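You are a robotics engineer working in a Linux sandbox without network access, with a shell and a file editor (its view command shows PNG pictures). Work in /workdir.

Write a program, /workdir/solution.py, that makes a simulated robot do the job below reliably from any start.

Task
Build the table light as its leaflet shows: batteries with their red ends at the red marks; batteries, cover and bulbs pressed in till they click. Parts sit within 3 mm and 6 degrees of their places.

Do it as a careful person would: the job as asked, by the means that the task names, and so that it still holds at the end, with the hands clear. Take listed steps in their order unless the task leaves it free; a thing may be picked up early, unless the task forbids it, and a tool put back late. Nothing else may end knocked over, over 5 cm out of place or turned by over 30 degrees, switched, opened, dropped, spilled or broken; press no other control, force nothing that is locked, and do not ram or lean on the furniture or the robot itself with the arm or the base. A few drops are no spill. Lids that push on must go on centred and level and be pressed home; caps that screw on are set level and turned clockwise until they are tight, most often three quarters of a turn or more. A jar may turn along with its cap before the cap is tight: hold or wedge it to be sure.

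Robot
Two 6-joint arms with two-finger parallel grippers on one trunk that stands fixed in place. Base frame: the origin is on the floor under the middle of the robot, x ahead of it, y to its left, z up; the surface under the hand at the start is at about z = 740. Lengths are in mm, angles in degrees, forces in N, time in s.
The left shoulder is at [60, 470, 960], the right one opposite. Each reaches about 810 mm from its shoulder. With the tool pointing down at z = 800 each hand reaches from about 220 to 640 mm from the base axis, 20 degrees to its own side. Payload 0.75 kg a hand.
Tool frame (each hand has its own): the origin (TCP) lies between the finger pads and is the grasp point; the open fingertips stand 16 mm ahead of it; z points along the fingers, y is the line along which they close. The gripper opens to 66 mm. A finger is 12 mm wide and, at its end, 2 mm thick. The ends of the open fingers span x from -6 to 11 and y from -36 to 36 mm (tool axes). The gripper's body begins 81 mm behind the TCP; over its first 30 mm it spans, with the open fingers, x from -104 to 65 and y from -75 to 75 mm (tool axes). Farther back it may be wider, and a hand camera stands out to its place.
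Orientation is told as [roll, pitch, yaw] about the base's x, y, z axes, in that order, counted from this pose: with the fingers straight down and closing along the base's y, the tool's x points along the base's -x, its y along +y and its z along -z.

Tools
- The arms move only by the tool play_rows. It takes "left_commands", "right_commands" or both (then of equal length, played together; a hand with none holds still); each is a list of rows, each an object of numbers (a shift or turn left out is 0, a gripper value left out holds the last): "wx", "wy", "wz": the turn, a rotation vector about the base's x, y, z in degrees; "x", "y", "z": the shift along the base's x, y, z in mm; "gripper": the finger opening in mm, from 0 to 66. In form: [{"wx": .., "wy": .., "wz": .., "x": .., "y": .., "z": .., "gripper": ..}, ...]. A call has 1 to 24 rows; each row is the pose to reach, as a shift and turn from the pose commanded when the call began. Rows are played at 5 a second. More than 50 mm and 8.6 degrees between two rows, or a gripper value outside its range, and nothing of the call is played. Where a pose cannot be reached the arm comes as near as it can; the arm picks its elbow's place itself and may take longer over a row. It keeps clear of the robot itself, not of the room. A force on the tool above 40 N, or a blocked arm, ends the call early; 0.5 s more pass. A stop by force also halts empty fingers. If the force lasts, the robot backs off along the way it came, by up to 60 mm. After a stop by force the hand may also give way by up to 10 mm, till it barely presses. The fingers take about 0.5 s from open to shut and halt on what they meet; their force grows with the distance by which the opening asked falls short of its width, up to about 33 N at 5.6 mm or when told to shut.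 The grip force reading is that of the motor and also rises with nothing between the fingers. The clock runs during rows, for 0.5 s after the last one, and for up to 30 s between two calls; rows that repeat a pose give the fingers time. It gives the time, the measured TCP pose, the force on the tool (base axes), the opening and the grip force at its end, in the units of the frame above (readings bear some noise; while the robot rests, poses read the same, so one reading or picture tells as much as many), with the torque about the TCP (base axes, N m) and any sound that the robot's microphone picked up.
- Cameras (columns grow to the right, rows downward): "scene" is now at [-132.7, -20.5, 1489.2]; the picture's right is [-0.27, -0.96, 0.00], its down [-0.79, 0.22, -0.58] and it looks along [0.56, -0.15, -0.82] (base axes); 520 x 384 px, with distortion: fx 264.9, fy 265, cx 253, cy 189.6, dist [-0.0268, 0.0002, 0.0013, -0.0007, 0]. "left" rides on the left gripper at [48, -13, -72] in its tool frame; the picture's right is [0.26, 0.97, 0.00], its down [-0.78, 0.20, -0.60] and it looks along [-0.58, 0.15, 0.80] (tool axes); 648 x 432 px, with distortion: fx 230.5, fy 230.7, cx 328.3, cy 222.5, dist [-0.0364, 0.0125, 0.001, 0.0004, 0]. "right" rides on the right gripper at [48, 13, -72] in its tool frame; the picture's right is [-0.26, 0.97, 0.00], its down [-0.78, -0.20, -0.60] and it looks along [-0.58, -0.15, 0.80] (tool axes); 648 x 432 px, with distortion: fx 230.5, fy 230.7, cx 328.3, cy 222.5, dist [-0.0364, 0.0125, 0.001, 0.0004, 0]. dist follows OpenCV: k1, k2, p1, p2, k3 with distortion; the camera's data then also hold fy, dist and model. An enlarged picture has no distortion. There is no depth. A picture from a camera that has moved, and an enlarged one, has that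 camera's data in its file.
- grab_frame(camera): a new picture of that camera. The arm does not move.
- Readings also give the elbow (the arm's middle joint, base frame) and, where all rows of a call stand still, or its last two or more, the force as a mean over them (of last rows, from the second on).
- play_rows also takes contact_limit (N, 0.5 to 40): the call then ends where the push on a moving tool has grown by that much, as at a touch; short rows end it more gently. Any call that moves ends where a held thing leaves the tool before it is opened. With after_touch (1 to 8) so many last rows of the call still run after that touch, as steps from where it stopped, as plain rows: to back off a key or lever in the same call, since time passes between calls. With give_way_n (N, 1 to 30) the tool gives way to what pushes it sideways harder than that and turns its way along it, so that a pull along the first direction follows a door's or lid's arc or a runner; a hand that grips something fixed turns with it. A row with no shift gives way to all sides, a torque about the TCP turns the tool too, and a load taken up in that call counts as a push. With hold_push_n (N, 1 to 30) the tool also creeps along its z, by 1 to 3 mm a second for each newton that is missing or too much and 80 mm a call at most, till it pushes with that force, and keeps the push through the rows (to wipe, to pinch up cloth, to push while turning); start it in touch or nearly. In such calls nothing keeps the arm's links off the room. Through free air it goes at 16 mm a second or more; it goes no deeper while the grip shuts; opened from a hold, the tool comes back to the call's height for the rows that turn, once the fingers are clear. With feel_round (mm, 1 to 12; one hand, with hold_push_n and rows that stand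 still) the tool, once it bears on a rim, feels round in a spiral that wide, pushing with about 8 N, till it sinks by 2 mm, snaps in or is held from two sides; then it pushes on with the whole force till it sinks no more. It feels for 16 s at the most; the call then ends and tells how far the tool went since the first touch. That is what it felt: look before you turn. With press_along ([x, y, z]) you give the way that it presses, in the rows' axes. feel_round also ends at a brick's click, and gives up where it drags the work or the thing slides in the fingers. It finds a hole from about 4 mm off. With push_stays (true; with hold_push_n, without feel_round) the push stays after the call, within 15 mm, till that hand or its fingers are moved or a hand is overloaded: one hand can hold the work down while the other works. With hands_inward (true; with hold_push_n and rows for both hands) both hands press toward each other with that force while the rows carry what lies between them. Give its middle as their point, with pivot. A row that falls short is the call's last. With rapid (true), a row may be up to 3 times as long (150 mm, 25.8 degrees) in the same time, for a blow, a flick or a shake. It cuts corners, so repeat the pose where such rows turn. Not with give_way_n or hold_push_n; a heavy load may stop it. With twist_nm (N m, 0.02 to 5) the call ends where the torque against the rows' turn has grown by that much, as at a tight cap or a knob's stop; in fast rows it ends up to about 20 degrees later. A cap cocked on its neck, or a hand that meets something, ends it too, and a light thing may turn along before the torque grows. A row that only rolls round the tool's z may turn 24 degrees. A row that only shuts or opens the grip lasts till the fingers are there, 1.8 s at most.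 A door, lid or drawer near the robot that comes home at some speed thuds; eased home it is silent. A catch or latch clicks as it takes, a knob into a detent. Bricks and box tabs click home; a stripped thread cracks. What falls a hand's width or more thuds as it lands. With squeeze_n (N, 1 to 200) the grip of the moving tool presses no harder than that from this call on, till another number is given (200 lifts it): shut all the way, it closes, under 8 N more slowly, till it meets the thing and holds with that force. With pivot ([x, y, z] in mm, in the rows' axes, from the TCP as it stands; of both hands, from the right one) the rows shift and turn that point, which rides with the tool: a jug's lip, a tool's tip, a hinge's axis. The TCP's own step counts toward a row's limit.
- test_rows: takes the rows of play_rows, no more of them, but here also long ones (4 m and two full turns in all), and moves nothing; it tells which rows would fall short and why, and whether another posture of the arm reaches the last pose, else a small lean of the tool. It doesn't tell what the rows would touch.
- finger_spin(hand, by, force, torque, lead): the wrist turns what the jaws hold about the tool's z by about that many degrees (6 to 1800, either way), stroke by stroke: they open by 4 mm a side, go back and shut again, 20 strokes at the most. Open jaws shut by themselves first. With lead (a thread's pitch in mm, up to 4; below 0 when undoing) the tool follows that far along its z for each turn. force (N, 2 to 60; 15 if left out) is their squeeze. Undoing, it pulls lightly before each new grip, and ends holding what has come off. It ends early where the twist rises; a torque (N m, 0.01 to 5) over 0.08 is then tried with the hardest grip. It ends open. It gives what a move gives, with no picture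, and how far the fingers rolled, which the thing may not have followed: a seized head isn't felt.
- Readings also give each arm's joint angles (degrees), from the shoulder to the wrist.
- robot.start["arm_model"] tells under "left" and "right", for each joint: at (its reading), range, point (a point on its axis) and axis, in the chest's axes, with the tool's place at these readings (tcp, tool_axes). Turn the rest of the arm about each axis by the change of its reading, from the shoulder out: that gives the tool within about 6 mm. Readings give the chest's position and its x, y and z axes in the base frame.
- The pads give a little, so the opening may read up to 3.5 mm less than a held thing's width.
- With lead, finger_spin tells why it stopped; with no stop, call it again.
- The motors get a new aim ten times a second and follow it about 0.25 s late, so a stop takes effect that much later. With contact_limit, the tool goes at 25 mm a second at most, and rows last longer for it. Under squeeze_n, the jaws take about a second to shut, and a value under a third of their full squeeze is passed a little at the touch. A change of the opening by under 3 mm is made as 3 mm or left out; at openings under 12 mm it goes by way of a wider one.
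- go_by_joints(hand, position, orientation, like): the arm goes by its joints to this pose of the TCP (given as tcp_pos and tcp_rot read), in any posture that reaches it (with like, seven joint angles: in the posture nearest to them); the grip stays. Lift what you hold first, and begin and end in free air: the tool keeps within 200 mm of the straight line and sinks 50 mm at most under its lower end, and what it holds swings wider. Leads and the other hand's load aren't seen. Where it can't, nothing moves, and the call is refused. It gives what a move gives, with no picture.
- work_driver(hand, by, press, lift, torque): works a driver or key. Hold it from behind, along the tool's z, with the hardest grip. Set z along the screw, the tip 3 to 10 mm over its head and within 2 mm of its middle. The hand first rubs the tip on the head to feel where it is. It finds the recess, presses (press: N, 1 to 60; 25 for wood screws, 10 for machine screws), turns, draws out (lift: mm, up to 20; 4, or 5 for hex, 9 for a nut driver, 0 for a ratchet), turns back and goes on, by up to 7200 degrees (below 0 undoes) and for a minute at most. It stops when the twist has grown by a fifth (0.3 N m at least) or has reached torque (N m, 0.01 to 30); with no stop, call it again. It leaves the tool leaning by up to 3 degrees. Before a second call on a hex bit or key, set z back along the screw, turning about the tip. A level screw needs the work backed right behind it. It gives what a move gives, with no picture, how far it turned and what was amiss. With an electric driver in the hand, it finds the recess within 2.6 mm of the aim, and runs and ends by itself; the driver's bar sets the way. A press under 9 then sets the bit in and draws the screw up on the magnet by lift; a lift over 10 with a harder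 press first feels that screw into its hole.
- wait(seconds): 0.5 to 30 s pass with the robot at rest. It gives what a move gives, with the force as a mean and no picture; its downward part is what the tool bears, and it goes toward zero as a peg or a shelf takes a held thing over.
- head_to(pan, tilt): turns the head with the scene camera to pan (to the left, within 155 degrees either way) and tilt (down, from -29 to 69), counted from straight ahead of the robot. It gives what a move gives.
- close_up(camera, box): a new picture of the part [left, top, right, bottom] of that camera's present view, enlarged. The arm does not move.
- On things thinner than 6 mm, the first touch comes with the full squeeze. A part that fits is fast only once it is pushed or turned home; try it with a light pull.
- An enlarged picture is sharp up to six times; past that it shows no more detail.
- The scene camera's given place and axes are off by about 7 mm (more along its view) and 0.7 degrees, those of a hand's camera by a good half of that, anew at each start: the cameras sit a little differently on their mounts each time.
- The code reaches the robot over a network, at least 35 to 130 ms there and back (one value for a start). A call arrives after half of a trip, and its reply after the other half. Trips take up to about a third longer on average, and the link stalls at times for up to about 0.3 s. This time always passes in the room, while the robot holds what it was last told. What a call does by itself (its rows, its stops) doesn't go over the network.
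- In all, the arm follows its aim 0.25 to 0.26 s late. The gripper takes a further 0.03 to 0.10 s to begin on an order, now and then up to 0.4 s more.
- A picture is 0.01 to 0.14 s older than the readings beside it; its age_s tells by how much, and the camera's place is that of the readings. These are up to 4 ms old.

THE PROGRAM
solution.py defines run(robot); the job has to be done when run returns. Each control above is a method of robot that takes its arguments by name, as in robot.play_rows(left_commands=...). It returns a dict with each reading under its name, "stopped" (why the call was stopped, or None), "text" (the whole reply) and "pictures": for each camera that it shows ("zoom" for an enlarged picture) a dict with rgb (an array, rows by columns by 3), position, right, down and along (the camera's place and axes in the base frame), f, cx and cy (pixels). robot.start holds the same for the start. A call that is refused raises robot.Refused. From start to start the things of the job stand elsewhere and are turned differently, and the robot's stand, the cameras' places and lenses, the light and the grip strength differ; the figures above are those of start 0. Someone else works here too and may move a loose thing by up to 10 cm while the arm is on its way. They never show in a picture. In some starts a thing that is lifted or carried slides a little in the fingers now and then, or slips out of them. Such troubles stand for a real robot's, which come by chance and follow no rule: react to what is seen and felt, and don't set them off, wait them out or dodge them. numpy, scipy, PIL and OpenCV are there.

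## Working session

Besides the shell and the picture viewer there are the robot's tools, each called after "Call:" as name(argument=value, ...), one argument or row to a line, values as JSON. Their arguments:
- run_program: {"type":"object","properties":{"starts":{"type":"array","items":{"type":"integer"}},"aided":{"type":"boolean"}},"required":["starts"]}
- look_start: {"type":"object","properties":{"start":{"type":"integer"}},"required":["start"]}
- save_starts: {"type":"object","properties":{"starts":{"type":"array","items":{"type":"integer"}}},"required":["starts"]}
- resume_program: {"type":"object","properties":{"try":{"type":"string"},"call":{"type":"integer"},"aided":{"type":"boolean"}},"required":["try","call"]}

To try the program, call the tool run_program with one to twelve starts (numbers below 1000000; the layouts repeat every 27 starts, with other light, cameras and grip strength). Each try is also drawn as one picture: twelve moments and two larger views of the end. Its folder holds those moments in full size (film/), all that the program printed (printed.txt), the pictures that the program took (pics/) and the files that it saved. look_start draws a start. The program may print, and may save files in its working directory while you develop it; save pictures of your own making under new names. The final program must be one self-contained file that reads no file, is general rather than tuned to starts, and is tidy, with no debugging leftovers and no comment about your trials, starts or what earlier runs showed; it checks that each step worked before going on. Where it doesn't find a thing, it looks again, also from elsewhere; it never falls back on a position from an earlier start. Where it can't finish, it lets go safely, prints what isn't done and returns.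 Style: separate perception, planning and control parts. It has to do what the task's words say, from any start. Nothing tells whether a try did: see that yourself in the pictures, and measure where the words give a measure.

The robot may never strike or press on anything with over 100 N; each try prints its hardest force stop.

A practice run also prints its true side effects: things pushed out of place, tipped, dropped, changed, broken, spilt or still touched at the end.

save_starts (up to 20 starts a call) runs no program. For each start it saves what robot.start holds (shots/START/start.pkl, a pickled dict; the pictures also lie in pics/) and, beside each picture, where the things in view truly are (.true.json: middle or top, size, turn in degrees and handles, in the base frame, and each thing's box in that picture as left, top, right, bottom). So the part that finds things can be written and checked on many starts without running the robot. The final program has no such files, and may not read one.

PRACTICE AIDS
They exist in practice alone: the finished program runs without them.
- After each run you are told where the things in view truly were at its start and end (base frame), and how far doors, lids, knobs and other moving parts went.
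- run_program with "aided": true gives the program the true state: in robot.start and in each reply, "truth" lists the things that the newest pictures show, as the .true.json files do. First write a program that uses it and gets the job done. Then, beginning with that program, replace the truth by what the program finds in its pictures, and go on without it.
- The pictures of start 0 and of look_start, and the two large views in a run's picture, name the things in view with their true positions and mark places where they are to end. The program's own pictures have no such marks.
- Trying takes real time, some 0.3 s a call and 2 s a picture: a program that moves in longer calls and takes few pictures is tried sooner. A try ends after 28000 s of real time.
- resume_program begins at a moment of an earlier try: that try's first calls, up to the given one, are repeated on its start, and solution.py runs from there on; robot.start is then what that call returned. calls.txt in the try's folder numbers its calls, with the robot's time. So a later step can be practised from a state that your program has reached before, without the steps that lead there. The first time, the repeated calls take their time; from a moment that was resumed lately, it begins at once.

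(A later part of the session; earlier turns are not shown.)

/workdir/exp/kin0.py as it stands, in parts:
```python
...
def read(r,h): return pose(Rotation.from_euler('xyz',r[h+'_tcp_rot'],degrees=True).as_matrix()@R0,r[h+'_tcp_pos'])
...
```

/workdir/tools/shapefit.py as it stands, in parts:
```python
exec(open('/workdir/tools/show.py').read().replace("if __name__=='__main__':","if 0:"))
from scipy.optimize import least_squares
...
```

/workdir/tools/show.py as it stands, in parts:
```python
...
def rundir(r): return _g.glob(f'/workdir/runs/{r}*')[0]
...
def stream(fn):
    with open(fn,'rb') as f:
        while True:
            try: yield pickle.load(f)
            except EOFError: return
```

```bash
cd /workdir && cat src/k_plan.py
```

```text
# ======================================================================================
# Planning, part 2: how to hold a part, and with which arm to move it
# ======================================================================================

HOVER = 45.0
RELEASE_GAP = 3.0
PICK_GAPS = {6.0: 0.0, 3.0: 0.4, 1.5: 1.4}  # room beside each pad, and what it costs
RELAY_COST = 2.5
FULL_SQUEEZE = 200.0


class Grip:
    """A way to hold a part: the tool's pose T in its frame, and the width between the pads."""

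    def __init__(self, T, width, squeeze, cost):
        self.T, self.width, self.squeeze, self.cost = T, width, squeeze, cost


def grips_across(width, spot, depth, squeeze, costs):
    """Grips along the part's y, one for each tilt; at a tilt above 0 the camera is low. The pads
    meet the spot depth mm ahead of the TCP, a thin part that lies with their lower corner."""
    grips = []
    for tilt, cost in costs.items():
        R = about(1, -tilt) @ TOOL_DOWN
        corner = 2.6 * np.sign(tilt) * np.cos(np.radians(tilt)) * (abs(tilt) > 35 and width < 20)
        grips.append(Grip(pose(R, spot - R @ (PAD_X - corner, 0, depth)), width, squeeze, cost))
    return grips


def grips_endwise(length, depth, squeeze, cost):
    turns = [np.array([[0, 0, 1], [side, 0, 0], [0, side, 0]]) for side in (-1, 1)]
    return [Grip(pose(R, length / 2 * UP - R @ (PAD_X, 0, depth)), length, squeeze, cost) for R in turns]


def either_way(costs, extra=0.0):
    return {side * tilt: cost + extra * (side < 0) for tilt, cost in costs.items() for side in (1, -1)}


def grips_for(thing):
    if thing.name == "stem":
        dish = thing.shape.length - 16.5
        return (grips_across(39.0, dish * UP, 8.0, FULL_SQUEEZE, {
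                    5: 0.4, 15: 0.1, 25: 0, 35: 0.1, 43: 0.3, 50: 0.4, 57: 0.5, 65: 0.8, 75: 1.1, 90: 1.2,
                    -15: 1.0, -55: 1.2, -65: 1.2, -75: 1.3, -90: 1.3})
                + grips_across(14.8, (PEG + dish) / 2 * UP, 10.0, FULL_SQUEEZE,
                               either_way({75: 1.3, 90: 1.2, 105: 1.2, 120: 1.3, 135: 1.5})))
    if thing.name == "bulb":
        return (grips_across(14.6, 24 * UP, 11.2, FULL_SQUEEZE, {
                    10: 0, 30: 0, 45: 0.2, 55: 0, 62: 0.05, 70: 0.2, 80: 0.5, 90: 0.9, -45: 0.7, -60: 0.6,
                    -70: 0.7, -80: 0.9, -90: 0.9, **either_way({105: 1, 120: 1, 135: 1.2})})
                + grips_endwise(BULB.length, 12.5, 12, 1.0))
    if thing.name == "battery":
        return (grips_across(14.0, 24.5 * UP, 11.2, FULL_SQUEEZE,
                             either_way({90 + lean: (lean / 45) ** 2 for lean in range(-50, 51, 10)}))
                + grips_endwise(BATTERY_WITH_NUB, 12.0, 20, 0.5))
    if thing.name == "cover":
        return grips_across(29.0, 13 * UP, 9.0, FULL_SQUEEZE, {tilt: (tilt / 45) ** 2 for tilt in range(-45, 46, 9)})
    if thing.name == "base":
        return [grip for x in (0, -49, 49) for grip in grips_across(
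            21.9, np.array([x, HOLDER_Y, 37]), 13.0, FULL_SQUEEZE,
            {tilt: (tilt / 60) ** 2 + abs(x) / 40 for tilt in range(-50, 51, 10)})]
    return grips_across(37.5, 28 * UP, 9.0, 12, {
        0: 0.1, 10: 0, 20: 0, 30: 0.15, 40: 0.4, 50: 0.7, 65: 1.2, 80: 1.6, -12: 0.4, -25: 0.7, -40: 1.0})


def spins(shape, step):
    """The turns about its z that leave a part looking the same."""
    return pose(about(2, np.arange(0, 360, step if isinstance(shape, Turned) else 180)))


def levelled(shape, T):
    """The pose of a part that looks as it does at T, with its y level if it is round."""
    if not isinstance(shape, Turned):
        return T
    return on_axis(T[:3, 3], T[:3, 2]) @ pose(about(2, np.degrees(np.arctan2(T[1, 2], T[0, 2]))))


def lying(shape):
    """The pose in which a round part lies on the plane z = 0, its middle over the origin."""
    z, r = np.array([spot for profile, _ in shape.pieces for spot in profile], float).T
    rise = np.radians(np.arange(0, 25, 0.25))[:, None]
    heights = (r * np.cos(rise) - (z - shape.length / 2) * np.sin(rise)).max(axis=1)
    axis = np.array([np.cos(rise[heights.argmin(), 0]), 0, np.sin(rise[heights.argmin(), 0])])
    return on_axis(heights.min() * UP - shape.length / 2 * axis, axis)


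def strain(q):
    """What it costs to work in a posture: near its limits an arm is hard to set finely."""
    room = np.minimum(q - JOINT_LOW, JOINT_HIGH - q)
    cost = np.exp(-np.maximum(room, 0) / 7).sum(axis=-1) + 0.25 * (q[..., 3] / 90) ** 2
    return np.where(room.min(axis=-1) > 2, cost, np.inf)


def way_in(T):
    """The way up from tool poses that keeps a part midway between the fingers."""
    across = T[..., :3, 1]
    return unit(UP - across * across[..., 2:])


def pose_costs(arm, tools, openings, things=None, hover=HOVER, leeway=0.0):
    """What it costs to come down to each tool pose from hover mm above. The room counts only
    where things are given, and is taken as larger by the leeway."""
    costs = np.full(tools.shape[:-2], np.inf)
    level = (np.abs(tools[..., 2, 1]) < 0.55) & (tools[..., 2, 2] < 0.05)
    tools, openings = tools[level], np.broadcast_to(openings, level.shape)[level]
    low, high = (arm.posture_for(shifted(tools, height * way_in(tools))) for height in (0, hover))
    cost = 2 * tools[:, 2, 1] ** 2 + (strain(low) + strain(high)) / 2
    cost[np.abs(high - low).max(axis=1) > 14 + hover / 4] = np.inf
    for share in (0, 0.25, 0.55, 1) if things else ():
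        left = np.flatnonzero(np.isfinite(cost))
        if len(left):
            room = arm_gaps(arm, low[left] + share * (high - low)[left], openings[left], things)
            cost[left] += crowding(room + leeway, things) / (1 + 6 * share)
    costs[level] = cost
    return costs


class Reach:
    """For each grip of a part at the pose T: an arm's best tool pose there, the opening, and the
    cost. Gaps tell what each room beside the pads costs."""

    def __init__(self, arm, shape, T, grips, gaps, things, hover=HOVER, leeway=0.0):
        tools = levelled(shape, T) @ spins(shape, 10) @ np.array([grip.T for grip in grips])[:, None]
        self.costs, self.openings = np.full(len(grips), np.inf), np.zeros(len(grips))
        self.tools = tools[:, 0].copy()
        for gap, extra in gaps.items():
            openings = np.minimum(np.array([grip.width for grip in grips]) + 2 * gap, FULL_OPENING)
            asked = np.flatnonzero(self.costs > extra + 0.4)
            costs = pose_costs(arm, tools[asked], openings[asked, None], things, hover, leeway) + extra
            for i, cost in zip(asked, costs):
                if cost.min() < self.costs[i]:
                    self.costs[i], self.tools[i], self.openings[i] = cost.min(), tools[i, cost.argmin()], openings[i]


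class Spot:
    """Where to put a part: a pose, the thing whose sight guides it there, if any, and the heights
    as for a seat."""

    def __init__(self, T, guide=None, entry=0.0, clear=0.0, seat=None):
        self.guide, self.entry, self.clear, self.seat = guide, entry, clear, seat
        self.local, self.hover = inv(guide.T) @ T if guide else T, clear + 28.0

    @property
    def T(self):
        return self.guide.T @ self.local if self.guide else self.local


class Move:
    """A part's way to a spot: the arm, its grip, and the tool's pose and opening at the pick.
    Onward tells what each grip in each arm would cost from there on."""

    def __init__(self, cost, arm, part, grip, tool, opening, spot, onward):
        self.cost, self.arm, self.part, self.spot, self.onward = cost, arm, part, spot, onward
        self.grip, self.tool, self.opening = grip, tool, opening


class Planner:
    """Chooses arms, grips and spots."""

    def __init__(self, arms, bench):
        self.arms, self.bench = list(arms), bench

    def spot_of(self, seat):
        guide = seat.on.part if seat.on else self.bench.base
        return Spot(self.bench.base.T @ seat.T, guide, seat.entry, seat.clear, seat)

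    def picks(self, arm, part, leeway=0.0):
        return Reach(arm, part.shape, part.T, grips_for(part), PICK_GAPS, self.bench.obstacles(but=part),
                     leeway=leeway)

    def puts(self, arm, part, spot, grips=None, leeway=0.0):
        return Reach(arm, part.shape, spot.T, grips or grips_for(part), {RELEASE_GAP: 0.0},
                     self.bench.obstacles(but=part), spot.hover, leeway)

    def _move(self, part, picks, onward, spot):
        """The cheapest move, from each arm's picks and what each grip in each arm costs further on."""
        grips = grips_for(part)
        costs = np.array([pick.costs for pick in picks]) + onward + [grip.cost for grip in grips]
        a, g = np.unravel_index(costs.argmin(), costs.shape)
        return Move(costs[a, g], self.arms[a], part, grips[g], picks[a].tools[g], picks[a].openings[g], spot,
                    onward)

    def revised(self, move):
        """The move, suited to where its part is now seen; it keeps its grip if it can."""
        for leeway in (0.0, 2.5):
            picks = [self.picks(arm, move.part, leeway) for arm in self.arms]
            for pick in picks:
                pick.costs += 0.02 * np.minimum([np.linalg.norm(twist_between(move.tool, T)) for T in pick.tools], 50)
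            better = self._move(move.part, picks, move.onward, move.spot)
            if np.isfinite(better.cost):
                return better
        return None

    def look_posture(self, move):
        """A posture near the pick from which the part shows well."""
        arm, part, things = move.arm, move.part, self.bench.obstacles()
        hover = shifted(move.tool, HOVER * way_in(move.tool))
        tools = np.array([hover] + [shifted(move.tool @ pose(p=(-x, 0, -z)), up * UP)
                                    for x in (-12, 8, 28) for z in (25, 45, 70) for up in (10, 35)])
        q = arm.posture_for(tools)
        room = arm_gaps(arm, q, FULL_OPENING, things).min(axis=1)
        others = self.bench.sight_blockers(but=part)
        shown = np.array([len(visible_edges(arm.view_from(T), part.shape, part.T, others)) for T in tools])
        score = shown / max(shown.max(), 1) - np.linalg.norm(tools[:, :3, 3] - hover[:3, 3], axis=1) / 250
        score -= np.maximum(8 - room, 0) / 5 + np.maximum(3 - joint_room(q), 0)
        return q[score.argmax()]

    def next_move(self, seats, leeway=0.0):
        """The next move toward filling the seats, low ones first; None if there is none. The
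        parts are shared out so that all seats together cost least."""
        parts = [part for part in self.bench.loose if any(part.shape is seat.shape for seat in seats)]
        picks = {part: [self.picks(arm, part, leeway) for arm in self.arms] for part in parts}
        moves, ends = {}, {}
        for seat in seats:
            spot = self.spot_of(seat)
            for part in (part for part in parts if part.shape is seat.shape):
                if seat not in ends:
                    ends[seat] = np.array([self.puts(arm, part, spot, leeway=leeway).costs for arm in self.arms])
                moves[part, seat] = self._move(part, picks[part], ends[seat], spot)
        costs = np.array([[min(moves[part, seat].cost, 9) if (part, seat) in moves else 99 for seat in seats]
                          for part in parts]).reshape(len(parts), len(seats))
        pairs = [(parts[i], seats[k]) for i, k in zip(*linear_sum_assignment(costs)) if costs[i, k] < 99]
        pairs.sort(key=lambda pair: min(moves[pair].cost, 9) + apply(pair[1].T, pair[0].corners)[:, 2].max() / 6)
        for part, seat in pairs:
            options = [moves[part, seat]]
            if options[0].cost > 1.5 * RELAY_COST:
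                options.append(self.relay(part, picks[part], ends[seat]))
            best = min(options, key=lambda move: move.cost)
            if np.isfinite(best.cost):
                return best
        return None

    def resting_spots(self, part):
        """Free places where the part can wait: holes of the racks, and level ground."""
        bench, spots = self.bench, []
        others = [thing for thing in bench.obstacles(but=part) if thing not in (TABLE, bench.mat, bench.tray)]
        holes, depth = {"stem": (RACK_HOLES, PEG), "bulb": (SMALL_RACK_HOLES, PIN)}.get(part.name, ([], 0))
        for hole in holes:
            hole = apply(bench.tray.T, hole)
            if all(other.distance(hole + [[0, 0, 5], [0, 0, 45]]).min() > 22 for other in others):
                spots.append(Spot(pose(p=hole - depth * UP), bench.tray, depth, depth))
        upright = part.name == "cover" or "shade" in part.name
        front = bench.tray.centre[0] - 165
        places = np.array([(x, y, yaw) for x in np.arange(front + 25, front + 330, 30)
                           for y in np.arange(bench.mat.centre[1] - 90, bench.tray.centre[1] + 160, 30)
                           for yaw in range(0, 1 if "shade" in part.name else 180 if upright else 360, 45)])
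        at_rest = np.eye(4) if upright else lying(part.shape)
        corners = apply(at_rest, part.corners)
        lo, hi = corners.min(axis=0) - 12, corners.max(axis=0) + 12
        ground = np.array([(x, y, 0.0) for x in np.linspace(lo[0], hi[0], 8) for y in np.linspace(lo[1], hi[1], 4)])
        points = apply(flat_pose(*places.T), ground)
        floor = bench.floor(points)
        points[..., 2] = floor + 8
        free = (np.ptp(floor, axis=1) == 0) & (floor[:, 0] <= TABLE_Z + MAT_TOP) & (points[..., 0].min(axis=1) > front)
        free &= gaps(points, np.zeros(len(ground)), others).min(axis=1) > 8
        return spots + [Spot(T) for T in flat_pose(*places[free].T, floor[free, 0]) @ at_rest]

    def relay(self, part, picks, ends):
        """The first move of the cheapest way over one or two resting spots, given what each grip in
        each arm costs at the end. A spot's room is reckoned only once the way leads over it."""
        grips, rests = grips_for(part), self.resting_spots(part)
        own = np.array([grip.cost for grip in grips])
        first = np.array([pick.costs for pick in picks]) + own
        if not (rests and np.isfinite(first).any() and np.isfinite(ends).any()):
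            return self._move(part, picks, np.inf, None)
        holds = spins(part.shape, 30) @ np.array([grip.T for grip in grips])[:, None]
        there = np.array([[pose_costs(arm, rest.T @ holds, 0.0).min(axis=1) for arm in self.arms] for rest in rests])
        there, known = there + 0.5, np.zeros(len(rests), bool)
        for attempt in range(60):
            doubt = np.where(known, 0.0, attempt / 30)
            last = (there + own + ends).min(axis=(1, 2)) + RELAY_COST + doubt
            hops = there + last[:, None, None]
            onward = (there + own + np.minimum(ends, hops.min(axis=0))).reshape(len(rests), -1)
            totals = (there + first).min(axis=(1, 2)) + onward.min(axis=1) + doubt
            i = totals.argmin()
            a, g = np.unravel_index(onward[i].argmin(), ends.shape)
            way = [i] if ends[a, g] <= hops[:, a, g].min() else [i, hops[:, a, g].argmin()]
            if not np.isfinite(totals[i]) or known[way].all():
                return self._move(part, picks, there[i] + onward[i].min() + RELAY_COST, rests[i])
            for k in (k for k in way if not known[k]):
                there[k], known[k] = [self.puts(arm, part, rests[k]).costs for arm in self.arms], True
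        return self._move(part, picks, np.inf, None)

    def clearing_move(self, part):
        """A move that takes the part well away from where it is, or None."""
        picks = [self.picks(arm, part) for arm in self.arms]
        rests = [rest for rest in self.resting_spots(part) if np.linalg.norm(rest.T[:2, 3] - part.centre[:2]) > 110]
        rests.sort(key=lambda rest: (rest.guide is None, np.linalg.norm(rest.T[:2, 3] - part.centre[:2])))
        moves = [self._move(part, picks, [self.puts(arm, part, rest).costs for arm in self.arms], rest)
                 for rest in rests[:5] + rests[5:200:13]]
        return min((move for move in moves if np.isfinite(move.cost)), key=lambda move: move.cost, default=None)

    def in_the_way(self, parts):
        """The loose parts that stand near these, the nearest first."""
        near = {other: min(np.linalg.norm((other.centre - part.centre)[:2]) - other.middle[2] for part in parts)
                for other in self.bench.loose if other not in parts}
        return sorted((other for other in near if near[other] < 70), key=near.get)

    def base_cost(self, places, seats):
        """How hard the seats would be to fill with the base at each of the places."""
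        total = np.zeros(len(places))
        for seat in seats:
            grips = [grip for grip in grips_for(seat) if grip.cost < (0.4 if seat.name == "stem" else 0.9)
                     and grip.width < 45 and (seat.name != "bulb" or grip.T[2, 2] > -0.6)]
            local = levelled(seat.shape, seat.T) @ spins(seat.shape, 30) @ np.array([grip.T for grip in grips])[:, None]
            own = np.repeat([grip.cost for grip in grips], local.shape[1])
            local = local.reshape(-1, 4, 4)
            level = (np.abs(local[:, 2, 1]) < 0.1) & (local[:, 2, 2] < 0)
            tools, costs = places[:, None] @ local[level], [np.full(len(places), 8.0)]
            for arm in self.arms:
                cost = strain(arm.posture_for(shifted(tools, 20 * UP))) + own[level]
                cost[apply(tools, HAND_CORNERS)[..., 0].min(axis=-1) < 190] = np.inf
                nearer = "right" if seat.name == "cover" or "shade" in seat.name else "left"
                costs.append(np.sort(cost, axis=1)[:, :2].clip(0, 5).mean(axis=1) + RELAY_COST * (arm.hand != nearer))
            total += np.min(costs, axis=0)
        return total

    def base_fits(self, places, margin):
        """Whether the base, at each of the places, stays so far from the other things."""
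        bench = self.bench
        rim = np.vstack([outline_edges((-125, 125), (-55, 55), z, ANY, 8)[:, :3] for z in (5, 28)])
        things = [bench.tray, bench.mat, bench.leaflet, *bench.loose]
        points = apply(places, rim)
        return ((gaps(points, np.zeros(len(rim)), things).min(axis=1) > margin)
                & (points[..., 0].min(axis=1) > max(bench.tray.centre[0] - 190, 215)))

    def best_drag(self, least_gain):
        """The arm, its grip and the base's poses for a drag that eases the job, or None."""
        bench, grips = self.bench, grips_for(self.bench.base)
        seats = [seat for seat in bench.seats if seat.part is None]
        here = flat_place(bench.base.T)
        middle = (bench.tray.centre[1] + bench.mat.centre[1]) / 2
        places = np.array([(x, y, here[2] + turn) for x in np.arange(330, max(here[0], 450) + 1, 24)
                           for y in middle + np.arange(-100, 101, 20) for turn in range(-90, 91, 15)])
        places = places[self.base_fits(flat_pose(*places.T), 9)]
        effort = np.linalg.norm((places - here) / (200, 200, 45), axis=1)
        costs = self.base_cost(flat_pose(*places.T), seats) + effort
        limit = self.base_cost(bench.base.T[None], seats)[0] - least_gain
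        flipped = pose(about(2, 180.0), (2 * PAD_X, 0, 0))
        grips += [Grip(grip.T @ flipped, grip.width, grip.squeeze, grip.cost) for grip in grips]
        holds = np.array([grip.T for grip in grips])
        things = bench.obstacles(but=bench.base)
        snug = next((gap for gap in (4, 0) if self.base_fits(bench.base.T[None], gap)[0]), -3)
        for i in np.argsort(costs)[:150]:
            if costs[i] > limit:
                break
            for turn_from in (0.0, 0.5):
                share = np.linspace(0, 1, 13)[:, None]
                share = np.c_[share, share, np.clip((share - turn_from) / (1 - turn_from), 0, 1)]
                path = flat_pose(*(here + share * (places[i] - here)).T)
                if not self.base_fits(path[1:], snug).all():
                    continue
                for arm in self.arms:
                    tools = path[None, ::3] @ holds[:, None]
                    cost = pose_costs(arm, tools, grips[0].width + 10, things)
                    smooth = np.abs(np.diff(arm.posture_for(tools), axis=1)).max(axis=(1, 2)) < 45
                    cost = np.where(smooth, cost.max(axis=1), np.inf) + [grip.cost for grip in grips]
                    if np.isfinite(cost.min()):
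                        return arm, grips[cost.argmin()], path
        return None
```

```bash
cd /workdir && cut -c1-260 runs/019_start8/log.txt | head -150; cat tools/show.py
```

```text
1 c53 0s MOVE part=battery at=[572 224 755] arm=left cost=0.64 to=[346 41 779] seat=True
3 c55 86s loose share=0.94 n=151 like=0.91
4 c55 86s inspect d=[-1.4 -0.0 0.3 -1.1 -0.2 0.2] over=-0.95 grip=(array([ 0., 90.,  0.]), 14.0, np.float64(26.0), np.float64(0.6))
12 c65 97s grip left=2.80 miss=[1.3 -1.5 1.5 0.1 -0.4 0.0] width=12.80 f=[-8.3 4.3 1.8] ff=32.90
13 c67 98s held share=0.90 n=93 d=[-0.1 -0.3 -2.5 2.0 1.0 -0.3] w=12.80
15 c69 102s held share=0.84 n=93 d=[0.1 0.0 -0.1 0.0 0.3 -0.5] w=12.80
16 c69 102s guide share=0.89 n=150 d=[-0.7 0.0 0.3 -0.3 -0.1 -0.1]
20 c74 106s held share=0.89 n=91 d=[-0.0 0.1 0.1 0.3 -0.1 0.2] w=12.80
21 c74 106s guide share=0.86 n=144 d=[-1.1 -0.3 0.6 -0.5 -0.2 -0.1]
28 c80 113s lined left=1.67 miss=[-0.5 0.1 11.2 -1.0 1.0 -0.1] f=[4.3 -6.6 -1.8] lag=[-0.1 -1.9 -0.4 -0.0 0.4 -0.1]
29 c81 114s down to=3.00 miss=[0.6 -0.4 6.2 -1.3 1.1 0.0] f=[-0.2 -0.1 3.8] click=0
30 c82 115s down to=0 miss=[0.5 -0.2 3.4 -1.2 1.1 0.0] f=[-2.2 2.2 8.0] click=0
31 c83 116s heard what=snap
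32 c83 116s press N=8.00 miss=[0.5 0.5 -0.3 -1.1 1.1 0.0] f=[-0.9 2.6 16.9] click=1 w=12.80
33 c85 118s held share=0.91 n=80 d=[-0.1 -0.4 -0.0 0.3 -0.1 0.9] w=12.80
34 c85 118s guide share=0.81 n=145 d=[-1.3 2.0 0.5 -0.5 -0.3 -0.3]
35 c85 118s seated off=[0.2 -0.8 0.1 -0.4 1.3 -0.8] high=0.71 f=[-1.4 2.2 -2.8] clicked=True
36 c88 121s released 
37 c88 121s MOVE part=battery at=[606 325 747] arm=left cost=0.70 to=[401 58 779] seat=True
39 c90 124s loose share=0.78 n=156 like=0.84
40 c90 124s inspect d=[-1.5 -0.3 0.2 0.4 0.1 -0.3] over=0.07 grip=(array([ -0., -90.,  -0.]), 14.0, np.float64(26.0), np.float64(0.8))
48 c100 135s grip left=1.31 miss=[0.1 -1.1 0.1 -0.3 -0.2 0.3] width=12.70 f=[-8.2 1.5 1.0] ff=32.90
49 c102 137s held share=0.94 n=82 d=[-1.7 0.9 0.4 -0.5 -1.2 0.0] w=12.70
51 c105 146s held share=0.99 n=82 d=[0.1 -0.1 -0.1 -0.0 -0.1 0.4] w=12.70
52 c105 146s guide share=0.80 n=161 d=[0.2 2.4 0.6 -0.2 -0.2 -0.2]
56 c110 150s held share=0.93 n=82 d=[0.0 -0.2 0.1 0.5 -0.8 -0.0] w=12.70
57 c110 150s guide share=0.81 n=141 d=[0.1 2.3 0.5 -0.2 -0.1 -0.2]
64 c116 156s lined left=2.74 miss=[1.0 -0.5 14.0 -0.4 -0.6 0.2] f=[3.2 -3.6 -2.3] lag=[0.2 -1.9 -0.2 -0.1 -0.0 0.1]
65 c117 158s down to=3.00 miss=[1.3 -0.2 7.4 -0.2 -0.6 0.1] f=[-1.8 3.3 6.9] click=0
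66 c119 159s held share=0.97 n=77 d=[-0.1 0.0 0.1 -0.0 0.3 0.1] w=12.70
67 c119 159s guide share=0.82 n=139 d=[0.2 2.3 0.5 -0.2 0.0 -0.1]
68 c119 159s seated off=[1.3 0.6 7.1 0.2 -0.8 0.1] high=6.77 f=[-2.0 1.3 -1.4] clicked=False
72 c124 163s held share=0.96 n=82 d=[0.0 0.0 -0.1 0.1 0.4 -0.2] w=12.70
73 c124 163s guide share=0.82 n=145 d=[-0.0 2.4 0.6 -0.3 -0.1 -0.2]
77 c127 166s lined left=0.48 miss=[-0.0 -0.2 12.2 -0.2 -0.0 -0.3] f=[-2.0 2.3 0.3] lag=[-0.2 -0.7 -0.4 0.0 -0.4 -0.1]
78 c128 167s down to=3.00 miss=[-0.1 0.2 4.8 -0.7 -0.4 -0.5] f=[-2.4 2.9 6.3] click=0
79 c129 168s down to=0 miss=[-0.0 -0.2 3.2 -0.7 -0.5 -0.5] f=[-2.4 2.9 8.5] click=0
80 c130 170s heard what=snap
81 c130 170s press N=8.00 miss=[0.2 0.1 -1.5 -0.6 -0.3 -0.5] f=[-1.3 0.9 13.4] click=1 w=12.80
82 c132 171s held share=0.93 n=54 d=[-0.5 0.1 -0.2 -0.2 -3.0 0.4] w=12.80
83 c132 171s guide share=0.81 n=124 d=[1.0 2.8 0.1 -0.4 -0.3 -0.2]
84 c132 171s seated off=[-0.4 -0.4 -2.4 -0.9 2.8 -0.8] high=-1.15 f=[-1.2 -0.2 1.6] clicked=True
85 c135 174s released 
86 c135 174s MOVE part=cover at=[384 -160 759] arm=right cost=0.59 to=[350 42 770] seat=True
88 c138 181s loose share=1.00 n=154 like=1.00
89 c138 181s inspect d=[0.3 -0.4 0.1 -0.0 0.3 0.1] over=0.32 grip=(array([0., 9., 0.]), 29.0, np.float64(41.0), np.float64(0.6))
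98 c149 193s grip left=0.92 miss=[-0.6 0.4 0.0 -1.3 0.4 0.2] width=28.00 f=[-3.3 -4.6 0.4] ff=33.10
99 c151 195s held share=0.72 n=124 d=[-0.9 0.6 -1.8 -1.3 0.0 -0.2] w=28.00
101 c153 198s held share=0.85 n=125 d=[-0.1 -0.0 -0.0 -0.0 0.2 0.1] w=28.00
102 c153 198s guide share=0.87 n=110 d=[-0.2 2.1 1.0 -0.0 -0.0 0.0]
106 c158 203s held share=0.96 n=114 d=[0.2 -0.4 1.4 -0.0 0.1 -0.0] w=28.00
107 c158 203s guide share=0.84 n=116 d=[0.0 2.7 1.7 -0.0 -0.0 -0.4]
114 c164 209s lined left=2.69 miss=[-0.8 -0.5 20.8 0.4 -0.5 0.0] f=[2.2 3.6 -1.5] lag=[0.2 -1.8 -0.7 0.2 -0.0 0.1]
115 c165 211s down to=6.00 miss=[0.4 3.2 12.2 1.1 -0.9 0.2] f=[-3.4 -4.4 7.3] click=0
116 c167 212s held share=0.88 n=114 d=[0.0 -0.1 0.1 0.3 -1.2 -0.1] w=28.00
117 c167 212s guide share=0.83 n=139 d=[-0.1 2.4 1.2 0.0 0.1 -0.2]
118 c167 212s seated off=[3.3 8.1 18.4 1.7 -0.2 0.1] high=18.42 f=[-4.3 -8.8 0.3] clicked=False
122 c173 217s held share=0.96 n=114 d=[-0.0 -0.0 -0.0 0.1 0.0 0.0] w=28.00
123 c173 217s guide share=0.83 n=112 d=[-0.3 2.5 1.7 0.0 -0.1 -0.2]
130 c179 223s lined left=4.29 miss=[0.2 -1.9 20.8 0.1 -0.3 -0.1] f=[3.0 4.6 -1.9] lag=[0.2 -2.1 -0.7 0.1 0.3 0.2]
131 c180 225s down to=6.00 miss=[0.2 0.1 8.7 0.3 -0.2 -0.1] f=[-2.4 -2.4 1.0] click=0
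132 c181 226s down to=0 miss=[0.9 1.2 3.4 0.6 -0.4 0.0] f=[1.2 -0.1 6.7] click=0
133 c182 227s press N=8.00 miss=[1.2 1.3 2.7 0.8 -0.5 -0.1] f=[1.3 2.9 15.1] click=0 w=28.00
134 c183 229s press N=15.00 miss=[1.2 1.4 2.5 0.8 -0.8 -0.1] f=[2.1 4.1 21.3] click=0 w=28.00
135 c184 230s press N=22.00 miss=[1.3 1.8 2.3 0.9 -0.8 -0.1] f=[0.5 -0.1 26.7] click=0 w=28.10
136 c185 231s press N=29.00 miss=[1.3 1.9 2.1 0.9 -0.8 -0.0] f=[0.2 -1.7 35.3] click=0 w=28.10
137 c186 233s press N=35.00 miss=[1.2 1.9 2.0 0.8 -0.7 -0.1] f=[-3.6 -10.2 37.5] click=0 w=28.10
138 c188 234s held share=0.95 n=116 d=[0.1 -0.1 -0.3 -0.1 -0.8 -0.1] w=28.10
139 c188 234s guide share=0.82 n=115 d=[-0.1 2.5 1.5 -0.1 0.0 -0.2]
140 c188 234s seated off=[2.1 2.0 3.6 0.4 -0.1 -0.1] high=3.59 f=[-3.5 -7.2 -0.1] clicked=False
143 c193 238s held share=0.99 n=116 d=[0.0 0.0 0.0 -0.3 0.0 -0.0] w=28.10
144 c193 238s guide share=0.86 n=136 d=[-0.1 4.5 1.2 -0.1 0.0 -0.2]
151 c199 244s lined left=2.15 miss=[0.4 -0.6 20.5 0.1 -0.8 0.0] f=[4.1 7.6 -2.3] lag=[0.2 -2.3 -0.2 -0.1 -0.2 0.3]
152 c200 246s down to=6.00 miss=[0.5 1.5 13.8 0.8 -1.0 0.1] f=[-1.6 -4.6 4.7] click=0
153 c202 247s held share=0.97 n=116 d=[-0.0 0.1 -0.1 -0.2 0.0 -0.1] w=28.00
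154 c202 247s guide share=0.85 n=116 d=[-0.6 4.8 1.4 -0.0 -0.0 -0.2]
155 c202 247s seated off=[0.4 1.7 13.3 0.6 -1.0 0.2] high=13.30 f=[1.4 0.9 -0.3] clicked=False
159 c207 251s held share=0.96 n=115 d=[-0.0 -0.0 0.1 0.2 -0.1 0.0] w=28.00
160 c207 251s guide share=0.84 n=112 d=[-0.3 4.5 1.3 0.0 -0.0 -0.4]
167 c213 257s lined left=5.86 miss=[-0.1 2.7 20.4 0.8 0.3 0.6] f=[2.5 5.3 0.0] lag=[-0.3 -1.1 -0.3 0.3 -0.0 -0.2]
168 c214 259s down to=6.00 miss=[-2.2 -0.5 6.5 0.5 0.7 0.1] f=[0.5 1.8 2.1] click=0
169 c215 260s down to=0 miss=[-2.2 -0.3 2.1 0.6 0.7 0.1] f=[0.0 0.0 4.7] click=0
170 c216 261s press N=8.00 miss=[-2.0 -0.2 1.0 0.5 0.3 0.3] f=[1.6 5.2 15.0] click=0 w=28.00
171 c217 263s heard what=snap
172 c217 263s press N=15.00 miss=[-2.3 -0.5 0.1 0.3 0.3 0.3] f=[-2.6 -4.7 18.5] click=1 w=28.10
173 c219 264s held share=0.95 n=116 d=[0.0 -0.0 -0.1 -0.0 0.3 -0.0] w=28.10
174 c219 264s guide share=0.86 n=107 d=[-1.0 3.0 1.4 -0.1 0.0 -0.3]
175 c219 264s seated off=[-0.1 -0.1 0.6 0.4 -0.1 0.2] high=0.60 f=[0.1 -0.1 -3.0] clicked=True
176 c222 267s released 
177 c222 267s MOVE part=stem at=[512 294 778] arm=left cost=0.11 to=[270 -40 752] seat=True
179 c225 279s loose share=0.91 n=160 like=0.82
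180 c225 279s inspect d=[-1.0 -0.5 -0.0 0.1 0.2 -0.0] over=-0.85 grip=(array([  0., -25.,   0.]), 39.0, np.float64(51.0), np.float64(0.2))
190 c237 292s grip left=2.74 miss=[1.6 -1.5 -0.8 0.8 -1.2 -0.5] width=37.60 f=[-2.4 1.2 0.7] ff=33.20
191 c239 294s held share=0.80 n=141 d=[-1.4 0.1 1.1 -2.9 -0.3 0.5] w=37.60
193 c242 302s held share=0.79 n=141 d=[0.1 -0.0 -0.0 -0.2 0.1 -0.2] w=37.60
194 c242 302s guide share=0.98 n=122 d=[-0.5 5.0 0.8 -0.1 0.0 -0.5]
198 c247 306s held share=0.75 n=141 d=[0.0 -0.0 0.0 -0.2 0.0 -0.2] w=37.60
199 c247 306s guide share=0.91 n=112 d=[-0.3 4.9 0.3 -0.1 -0.2 -0.5]
206 c253 313s lined left=3.67 miss=[0.2 -1.5 19.5 -0.7 1.1 -2.4] f=[0.3 -2.0 0.7] lag=[-0.0 -0.6 -0.4 0.3 0.2 0.0]
207 c254 314s down to=12.00 miss=[0.3 -2.6 16.5 -1.0 1.1 -2.4] f=[0.6 -1.1 2.7] click=0
208 c256 315s held share=0.74 n=141 d=[0.0 -0.0 -0.0 -0.1 0.0 -0.3] w=37.60
209 c256 315s guide share=0.92 n=110 d=[-0.4 5.0 0.4 -0.0 -0.1 -0.5]
210 c256 315s seated off=[-0.8 -0.4 16.4 -0.5 1.5 -0.0] high=16.38 f=[-1.8 4.0 -0.9] clicked=False
214 c261 319s held share=0.80 n=141 d=[0.0 -0.0 0.0 -0.1 -0.0 -0.3] w=37.60
215 c261 319s guide share=0.95 n=110 d=[-0.3 5.1 0.3 -0.0 -0.1 -0.6]
222 c267 325s lined left=2.79 miss=[0.5 -1.0 22.8 1.1 -1.2 1.2] f=[1.3 -2.7 -2.7] lag=[0.3 -1.9 -0.4 0.2 -0.3 -0.3]
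223 c268 327s down to=12.00 miss=[-3.0 -0.8 17.2 0.7 -0.6 1.4] f=[-2.4 3.9 11.3] click=0
224 c270 328s held share=0.79 n=143 d=[0.0 0.0 -0.1 -0.1 1.3 -0.3] w=37.60
225 c270 328s guide share=0.94 n=103 d=[-0.2 4.8 0.5 -0.1 -0.1 -0.5]
226 c270 328s seated off=[-2.7 1.3 16.8 2.1 -0.7 0.0] high=16.78 f=[1.6 -1.4 0.5] clicked=False
230 c275 332s held share=0.79 n=143 d=[0.0 -0.0 -0.0 -0.1 0.1 -0.2] w=37.60
231 c275 332s guide share=0.95 n=109 d=[-0.4 5.0 0.6 -0.1 -0.1 -0.6]
238 c281 338s lined left=2.07 miss=[0.4 -0.4 19.6 -0.6 1.3 -1.8] f=[-2.3 3.5 0.4] lag=[-0.2 -0.7 -0.4 0.4 -0.2 0.4]
239 c282 339s down to=12.00 miss=[1.5 -2.6 16.9 -1.5 1.3 -1.3] f=[-0.4 0.1 7.9] click=0
240 c284 340s held share=0.82 n=145 d=[0.0 -0.0 -0.1 -0.0 2.1 -0.1] w=37.60
241 c284 340s guide share=0.97 n=107 d=[-0.2 5.1 0.5 -0.1 -0.1 -0.6]
242 c284 340s seated off=[2.0 -1.9 16.7 0.5 0.7 -0.0] high=16.74 f=[0.6 -3.1 2.8] clicked=False
246 c289 344s held share=0.84 n=145 d=[0.0 0.0 0.0 -0.1 0.0 -0.1] w=37.60
247 c289 344s guide share=0.93 n=111 d=[-0.4 4.8 0.4 -0.1 -0.2 -0.5]
254 c295 350s lined left=1.91 miss=[-0.3 -0.8 22.1 -0.3 -0.2 -2.4] f=[-0.6 1.8 0.9] lag=[-0.1 -0.6 -0.5 0.1 -0.1 0.7]
255 c296 352s down to=12.00 miss=[-0.2 -2.3 17.0 -1.1 -0.1 -1.7] f=[-1.8 -0.3 8.6] click=0
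256 c298 353s held share=0.90 n=145 d=[-0.0 -0.0 -0.1 0.1 3.1 -0.3] w=37.60
257 c298 353s guide share=0.95 n=101 d=[-0.1 5.0 0.1 -0.0 -0.2 -0.5]
258 c298 353s seated off=[1.3 1.9 16.6 2.0 -1.3 0.0] high=16.59 f=[1.5 -2.9 1.2] clicked=False
262 c303 357s held share=0.91 n=149 d=[0.1 -0.0 -0.1 -0.2 0.2 -0.1] w=37.60
263 c303 357s guide share=0.94 n=108 d=[-0.2 4.9 0.4 -0.1 -0.1 -0.6]
270 c309 363s lined left=3.95 miss=[-1.3 1.2 20.5 -0.4 -0.2 -3.4] f=[-3.0 2.0 2.1] lag=[-0.2 -0.7 -0.5 0.4 -0.3 -0.5]
271 c310 364s down to=12.00 miss=[1.2 -0.4 17.2 -1.2 -0.5 -3.1] f=[0.2 -0.8 6.9] click=0
272 c312 365s held share=0.93 n=145 d=[0.0 -0.0 -0.0 -0.0 1.1 -0.2] w=37.60
273 c312 365s guide share=0.98 n=107 d=[-0.0 4.8 0.2 0.0 -0.1 -0.5]
274 c312 365s seated off=[3.2 0.6 16.9 -0.3 -0.9 -0.0] high=16.90 f=[0.6 -1.0 3.5] clicked=False
278 c317 369s held share=0.94 n=149 d=[0.0 -0.0 -0.0 -0.2 -0.0 -0.2] w=37.60
279 c317 369s guide share=0.95 n=110 d=[-0.1 4.9 0.3 -0.1 -0.1 -0.4]
286 c323 375s lined left=3.62 miss=[0.7 1.4 21.6 -0.1 -1.5 -2.8] f=[2.6 -5.0 -2.9] lag=[0.2 -1.9 -0.6 0.2 0.1 -0.3]
287 c324 377s down to=12.00 miss=[0.1 -1.2 17.2 -0.9 -1.3 -2.3] f=[1.9 -1.8 7.1] click=0
288 c326 378s held share=0.93 n=148 d=[-0.0 0.0 0.0 -0.0 2.6 -0.2] w=37.60
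289 c326 378s guide share=0.95 n=104 d=[-0.0 4.7 0.2 -0.1 -0.1 -0.4]
290 c326 378s seated off=[0.4 2.0 16.9 1.5 -2.4 0.0] high=16.89 f=[3.0 -2.2 0.2] clicked=False
"""show.py RUN n1 n2 ...: overlays of noted views -> v/a.png"""
exec(open('/workdir/tools/lib.py').read())
def unpack(fn):
    class U(pickle.Unpickler):
        def persistent_load(s,k): return None if k.startswith('_N') else eval(k,globals())
    return U(open(fn,'rb')).load()
def rundir(r): return _g.glob(f'/workdir/runs/{r}*')[0]
def noted(r,n): return unpack(_g.glob(f'{rundir(r)}/dbg/{int(n):04d}_*.pkl')[0])
if __name__=='__main__':
    ims=[]; r=sys.argv[1]; W=int(os.environ.get('W',500))
    for n in sys.argv[2:]:
        if '_' in n: r=n; continue
        D=noted(r,n); v=D['view']; v.rgb=np.clip((v.rgb/255.)**.75*265,0,255).astype(np.uint8)
        im=draw(v,[] if os.environ.get('RAW') else [visible_edges(v,t.shape,t.T,[o for o in D['others'] if o.name!=t.name or t.name=='stem' and np.linalg.norm(o.centre-t.centre)>15]) for t in D['things']],W/v.size[0]); cv2.putText(im,n,(3,14),0,.5,(0,0,255),1); ims.append(im)
    sheet(ims,min(len(ims),max(1,1500//W)))
def stream(fn):
    with open(fn,'rb') as f:
        while True:
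            try: yield pickle.load(f)
            except EOFError: return
```

```bash
cd /workdir && cat > /tmp/nd.py <<'E'
exec(open('/workdir/tools/show.py').read().replace("__name__=='__main__'","False"))
np.set_printoptions(precision=2,suppress=True,linewidth=250,formatter={'float':lambda x:f'{x:5.2f}' if abs(x)>1e-9 else '    .'})
for n,tag,d in stream(rundir('019')+'/dbg/data.pkl'):
    if tag=='~nudge' and (195<n<290): print(n,'da',d['daim'],'dq',d['dq'],'lag',d['lag'],'st',d['step'])
    if tag=='~nudge' and n==195: print(d['q'])
E
python3 /tmp/nd.py; python3 tools/show.py 019 209 225 241 257 273 289
```

```text
[57.93 37.97 83.11 32.22 49.05 -70.19]
196 da [    .     .     . -0.73     .  0.42] dq [-0.05  0.02  0.03 -0.41 -0.16  0.50] lag [-0.06 -0.41 -0.28 -0.02 -0.09  0.56] st [    .     .     . -0.28     .  0.42]
197 da [    .     .     .  0.71     .  1.31] dq [-0.00  0.10  0.06  0.29  0.26  1.70] lag [-0.05 -0.50 -0.33  0.40 -0.34  0.17] st [    .     .     .  0.26     .  1.31]
200 da [    .     .     .  0.55     . -5.23] dq [ 0.10 -0.02 -0.01  0.77 -0.27 -4.72] lag [-0.05 -0.57 -0.30  0.20 -0.12 -0.30] st [    .     .     .  0.55     . -4.48]
201 da [    .     .     . -0.99     .  2.50] dq [-0.02  0.00  0.06 -1.09 -0.15  1.80] lag [-0.03 -0.57 -0.36  0.30  0.03  0.39] st [    .     .     . -0.54     .  1.75]
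202 da [    .     .     .  1.06     .  0.96] dq [ 0.01 -0.02  0.01  0.82  0.10  1.29] lag [-0.04 -0.55 -0.37  0.54 -0.07  0.06] st [    .     .     .  0.61     .  0.96]
203 da [-0.09     .     .     .     . -1.38] dq [-0.07  0.05 -0.03  0.54 -0.01 -1.25] lag [-0.06 -0.60 -0.34 -0.00 -0.06 -0.07] st [-0.09     .     .     .     . -0.63]
204 da [    .     .     . -1.04     .  1.29] dq [-0.01 -0.04  0.08 -1.21  0.01  0.85] lag [-0.04 -0.56 -0.42  0.17 -0.08  0.37] st [    .     .     . -0.59     .  0.54]
205 da [    .     .     .  1.18     . -1.89] dq [-0.01  0.06 -0.00  1.08 -0.27 -1.53] lag [-0.04 -0.62 -0.42  0.26  0.20  0.01] st [    .     .     .  0.73     . -1.14]
211 da [    .     .     . -0.54     . -1.94] dq [ 0.00 -0.08 -0.07 -0.13  0.03 -1.80] lag [ 0.12 -2.17 -0.61 -0.05 -0.36 -0.19] st [    .     .     . -0.54     . -1.19]
212 da [    .     .     . -0.48  0.22 -0.45] dq [-0.02 -0.17  0.02 -0.48 -0.11 -0.49] lag [ 0.14 -2.00 -0.63 -0.05 -0.03 -0.15] st [    .     .     . -0.48  0.22 -0.45]
213 da [ 0.82     .     . -1.25     .  1.63] dq [ 0.55 -0.03 -0.00 -1.47  0.22  1.17] lag [ 0.40 -1.97 -0.63  0.17 -0.25  0.31] st [ 0.45     .     . -1.25     .  0.88]
216 da [    .     .     .  0.81     . -3.50] dq [ 0.11 -0.05 -0.06  0.83 -0.09 -2.85] lag [ 0.41 -1.96 -0.59  0.22 -0.22 -0.27] st [    .     .     .  0.36     . -2.75]
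217 da [    .     .     . -1.28     .  1.72] dq [ 0.02 -0.07  0.03 -1.15  0.17  1.09] lag [ 0.39 -1.90 -0.63  0.09 -0.39  0.36] st [    .     .     . -0.83     .  0.97]
218 da [ 0.08     .     .     . -0.78  1.31] dq [ 0.13  0.02 -0.09 -0.28 -0.88  1.46] lag [ 0.33 -1.92 -0.54  0.37 -0.29  0.21] st [ 0.08     .     .     . -0.38  1.31]
219 da [ 0.37     .     . -1.02     .  3.06] dq [ 0.39 -0.02 -0.06 -1.11  0.05  3.05] lag [ 0.32 -1.90 -0.48  0.46 -0.35  0.22] st [ 0.37     .     . -1.02     .  3.06]
220 da [    .     .     .     .     .  0.86] dq [-0.02 -0.01 -0.02  0.12  0.16  0.91] lag [ 0.33 -1.89 -0.45  0.34 -0.51  0.17] st [    .     .     .     .     .  0.86]
221 da [    .     .     . -0.10     . -1.64] dq [-0.01 -0.04 -0.03  0.01 -0.16 -1.15] lag [ 0.34 -1.85 -0.42  0.23 -0.35 -0.31] st [    .     .     . -0.10     . -0.89]
227 da [-1.20     .     .  3.11     . -3.73] dq [-1.14 -0.03 -0.07  2.69  0.17 -2.83] lag [-0.06 -2.01 -0.50  0.54 -0.13 -0.58] st [-1.08     .     .  2.66     . -2.98]
228 da [    .     .     .  0.08     . -0.10] dq [-0.02 -0.02  0.00  0.09  0.00 -0.06] lag [-0.03 -1.99 -0.50  0.53 -0.13 -0.62] st [    .     .     .  0.08     . -0.10]
229 da [    .     .     .     .     .  1.09] dq [-0.02 -0.05  0.01  0.12  0.28  0.37] lag [-0.02 -1.94 -0.51  0.42 -0.42  0.10] st [    .     .     .     .     .  0.34]
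232 da [    .     .     .  0.75     . -4.31] dq [ 0.09 -0.06 -0.03  1.00 -0.38 -3.95] lag [-0.01 -1.92 -0.47  0.26 -0.11 -0.23] st [    .     .     .  0.75     . -3.56]
233 da [-0.12  1.67     .     .     .  2.13] dq [-0.06 -0.01  0.03  0.01 -0.09  1.32] lag [-0.07 -0.24 -0.50  0.24 -0.02  0.58] st [-0.12  0.42     .     .     .  1.38]
234 da [-0.07  0.37     .     .  0.18 -1.12] dq [-0.07  0.48  0.06 -0.00  0.30 -0.09] lag [-0.07 -0.35 -0.56  0.24 -0.13 -0.45] st [-0.07  0.37     .     .  0.18 -0.37]
235 da [-0.24     .     .  0.76     . -1.15] dq [-0.20  0.19 -0.14  0.37  0.32 -1.07] lag [-0.11 -0.54 -0.42  0.64 -0.45 -0.52] st [-0.24     .     .  0.76     . -1.15]
236 da [-0.24     .     .  0.92     . -0.98] dq [-0.08 -0.00  0.06  0.87 -0.24 -0.90] lag [-0.27 -0.54 -0.48  0.68 -0.22 -0.61] st [-0.24     .     .  0.92     . -0.98]
237 da [-0.12     .     .     .     .  1.58] dq [-0.21  0.14 -0.07  0.26  0.02  0.56] lag [-0.17 -0.68 -0.41  0.42 -0.24  0.41] st [-0.12     .     .     .     .  0.83]
243 da [    . -0.31     . -0.43  0.85 -1.90] dq [ 0.01 -0.48  0.05 -0.69  0.85 -1.29] lag [-0.05 -1.97 -0.48  0.32 -0.02 -0.53] st [    . -0.31     . -0.43  0.85 -1.15]
244 da [    .     .     .  0.63     .  1.12] dq [-0.02 -0.04  0.00  0.79 -0.08  0.03] lag [-0.03 -1.93 -0.49  0.17  0.06  0.56] st [    .     .     .  0.18     .  0.37]
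245 da [    .     .     . -1.00  0.22 -1.26] dq [-0.02 -0.02  0.04 -1.20  0.56 -0.27] lag [-0.00 -1.91 -0.53  0.37 -0.28 -0.43] st [    .     .     . -0.55  0.22 -0.51]
248 da [    .     .     .  1.21     . -2.47] dq [ 0.09 -0.12  0.03  1.30 -0.07 -2.73] lag [-0.02 -1.84 -0.55  0.32 -0.27 -0.15] st [    .     .     .  0.76     . -2.47]
249 da [-0.41  1.57     .     .     .     .] dq [-0.19  0.28 -0.04  0.03 -0.07  0.04] lag [-0.24 -0.55 -0.51  0.29 -0.20 -0.19] st [-0.25  0.32     .     .     .     .]
250 da [    .     .     . -0.71     .  1.72] dq [-0.03  0.03 -0.04 -0.53 -0.26  1.04] lag [-0.21 -0.58 -0.47  0.10  0.06  0.48] st [    .     .     . -0.26     .  0.97]
251 da [    .     .     .  0.79  0.36 -1.07] dq [ 0.00 -0.00  0.04  0.16  0.52 -0.03] lag [-0.21 -0.57 -0.51  0.73 -0.10 -0.56] st [    .     .     .  0.34  0.36 -0.32]
252 da [    .     .     .  0.22     . -2.24] dq [-0.01  0.05 -0.04  0.44  0.03 -2.30] lag [-0.20 -0.63 -0.48  0.51 -0.13 -0.50] st [    .     .     .  0.22     . -2.24]
253 da [-0.07     .     .     .     .  1.12] dq [-0.12  0.01  0.01  0.42 -0.00 -0.07] lag [-0.15 -0.63 -0.48  0.09 -0.13  0.69] st [-0.07     .     .     .     .  0.37]
259 da [-0.71     .     .  3.13     . -1.99] dq [-0.69 -0.07  0.02  3.14  0.10 -1.66] lag [ 0.01 -2.07 -0.59  0.30 -0.30 -0.04] st [-0.49     .     .  2.68     . -1.24]
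260 da [    .     .     .  0.10  0.31 -0.89] dq [-0.02 -0.03  0.00  0.00  0.27 -0.35] lag [ 0.03 -2.04 -0.60  0.39 -0.26 -0.59] st [    .     .     .  0.10  0.31 -0.89]
261 da [    .     .     .  0.13     .     .] dq [-0.01 -0.01 -0.06 -0.03  0.07 -0.03] lag [ 0.04 -2.03 -0.54  0.55 -0.33 -0.56] st [    .     .     .  0.13     .     .]
264 da [    .     .     .  0.43     . -1.57] dq [ 0.10 -0.11  0.03  0.40 -0.07 -1.26] lag [ 0.02 -1.98 -0.55  0.64 -0.30 -0.84] st [    .     .     .  0.43     . -1.57]
265 da [-0.24  1.59     .  0.59     . -0.33] dq [-0.09  0.04  0.00  1.03 -0.30 -1.30] lag [-0.13 -0.43 -0.55  0.20 -0.00  0.13] st [-0.24  0.34     .  0.59     . -0.33]
266 da [-0.31  0.37     .     .  0.52     .] dq [-0.29  0.37 -0.08  0.11  0.20 -0.14] lag [-0.15 -0.42 -0.47  0.08  0.33  0.27] st [-0.31  0.37     .     .  0.52     .]
267 da [-0.09     .     .     .  0.55     .] dq [-0.01  0.01  0.09 -0.08  0.64  0.02] lag [-0.24 -0.43 -0.55  0.16  0.23  0.25] st [-0.09     .     .     .  0.55     .]
268 da [-0.19     .     .  0.41     . -0.97] dq [-0.15  0.07 -0.08 -0.11  0.21 -0.11] lag [-0.28 -0.50 -0.48  0.68  0.02 -0.61] st [-0.19     .     .  0.41     . -0.97]
269 da [    .     .     .  0.38     . -2.39] dq [-0.11  0.17  0.01  0.65  0.36 -2.51] lag [-0.17 -0.66 -0.48  0.41 -0.35 -0.49] st [    .     .     .  0.38     . -2.39]
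275 da [    . -0.14     .  1.04  0.75  0.57] dq [ 0.01 -0.02 -0.04  0.94  1.07  0.58] lag [-0.05 -2.19 -0.59  0.15 -0.02  0.34] st [    . -0.14     .  0.59  0.75  0.57]
276 da [-0.41     .     .  0.29     . -1.39] dq [-0.27 -0.16  0.03  0.30 -0.21 -1.06] lag [-0.20 -2.03 -0.61  0.14  0.18  0.01] st [-0.24     .     .  0.29     . -0.64]
277 da [    .     .     .     .  0.32  1.08] dq [ 0.00  0.01 -0.06 -0.28  0.50  1.19] lag [-0.20 -2.03 -0.56  0.41  0.00 -0.10] st [    .     .     .     .  0.32  0.33]
280 da [ 0.81     .     .     .     . -1.81] dq [ 0.45 -0.13  0.03  0.27  0.04 -1.90] lag [ 0.29 -1.94 -0.60  0.23 -0.11  0.01] st [ 0.26     .     .     .     . -1.06]
281 da [    .     .     . -1.26     . -0.91] dq [ 0.00  0.04 -0.07 -0.97 -0.03 -0.73] lag [ 0.28 -1.98 -0.53 -0.06 -0.08 -0.17] st [    .     .     . -0.81     . -0.91]
282 da [    .     .     .     .     .  1.28] dq [-0.00 -0.03  0.01 -0.03 -0.06  0.11] lag [ 0.28 -1.95 -0.54 -0.03 -0.02  1.00] st [    .     .     .     .     .  0.53]
283 da [ 0.05     .     .     .     .  0.40] dq [ 0.13 -0.02 -0.00 -0.40 -0.21  1.12] lag [ 0.20 -1.93 -0.54  0.38  0.18  0.29] st [ 0.05     .     .     .     .  0.40]
284 da [    .     .     .  0.66     .  0.34] dq [-0.03 -0.05  0.03  1.03  0.10  0.36] lag [ 0.23 -1.88 -0.57 -0.00  0.08  0.27] st [    .     .     .  0.21     .  0.34]
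285 da [    .     .     . -1.21     . -1.29] dq [ 0.05 -0.01  0.01 -1.40 -0.01 -0.73] lag [ 0.18 -1.87 -0.58  0.19  0.09 -0.29] st [    .     .     . -0.76     . -0.54]
```

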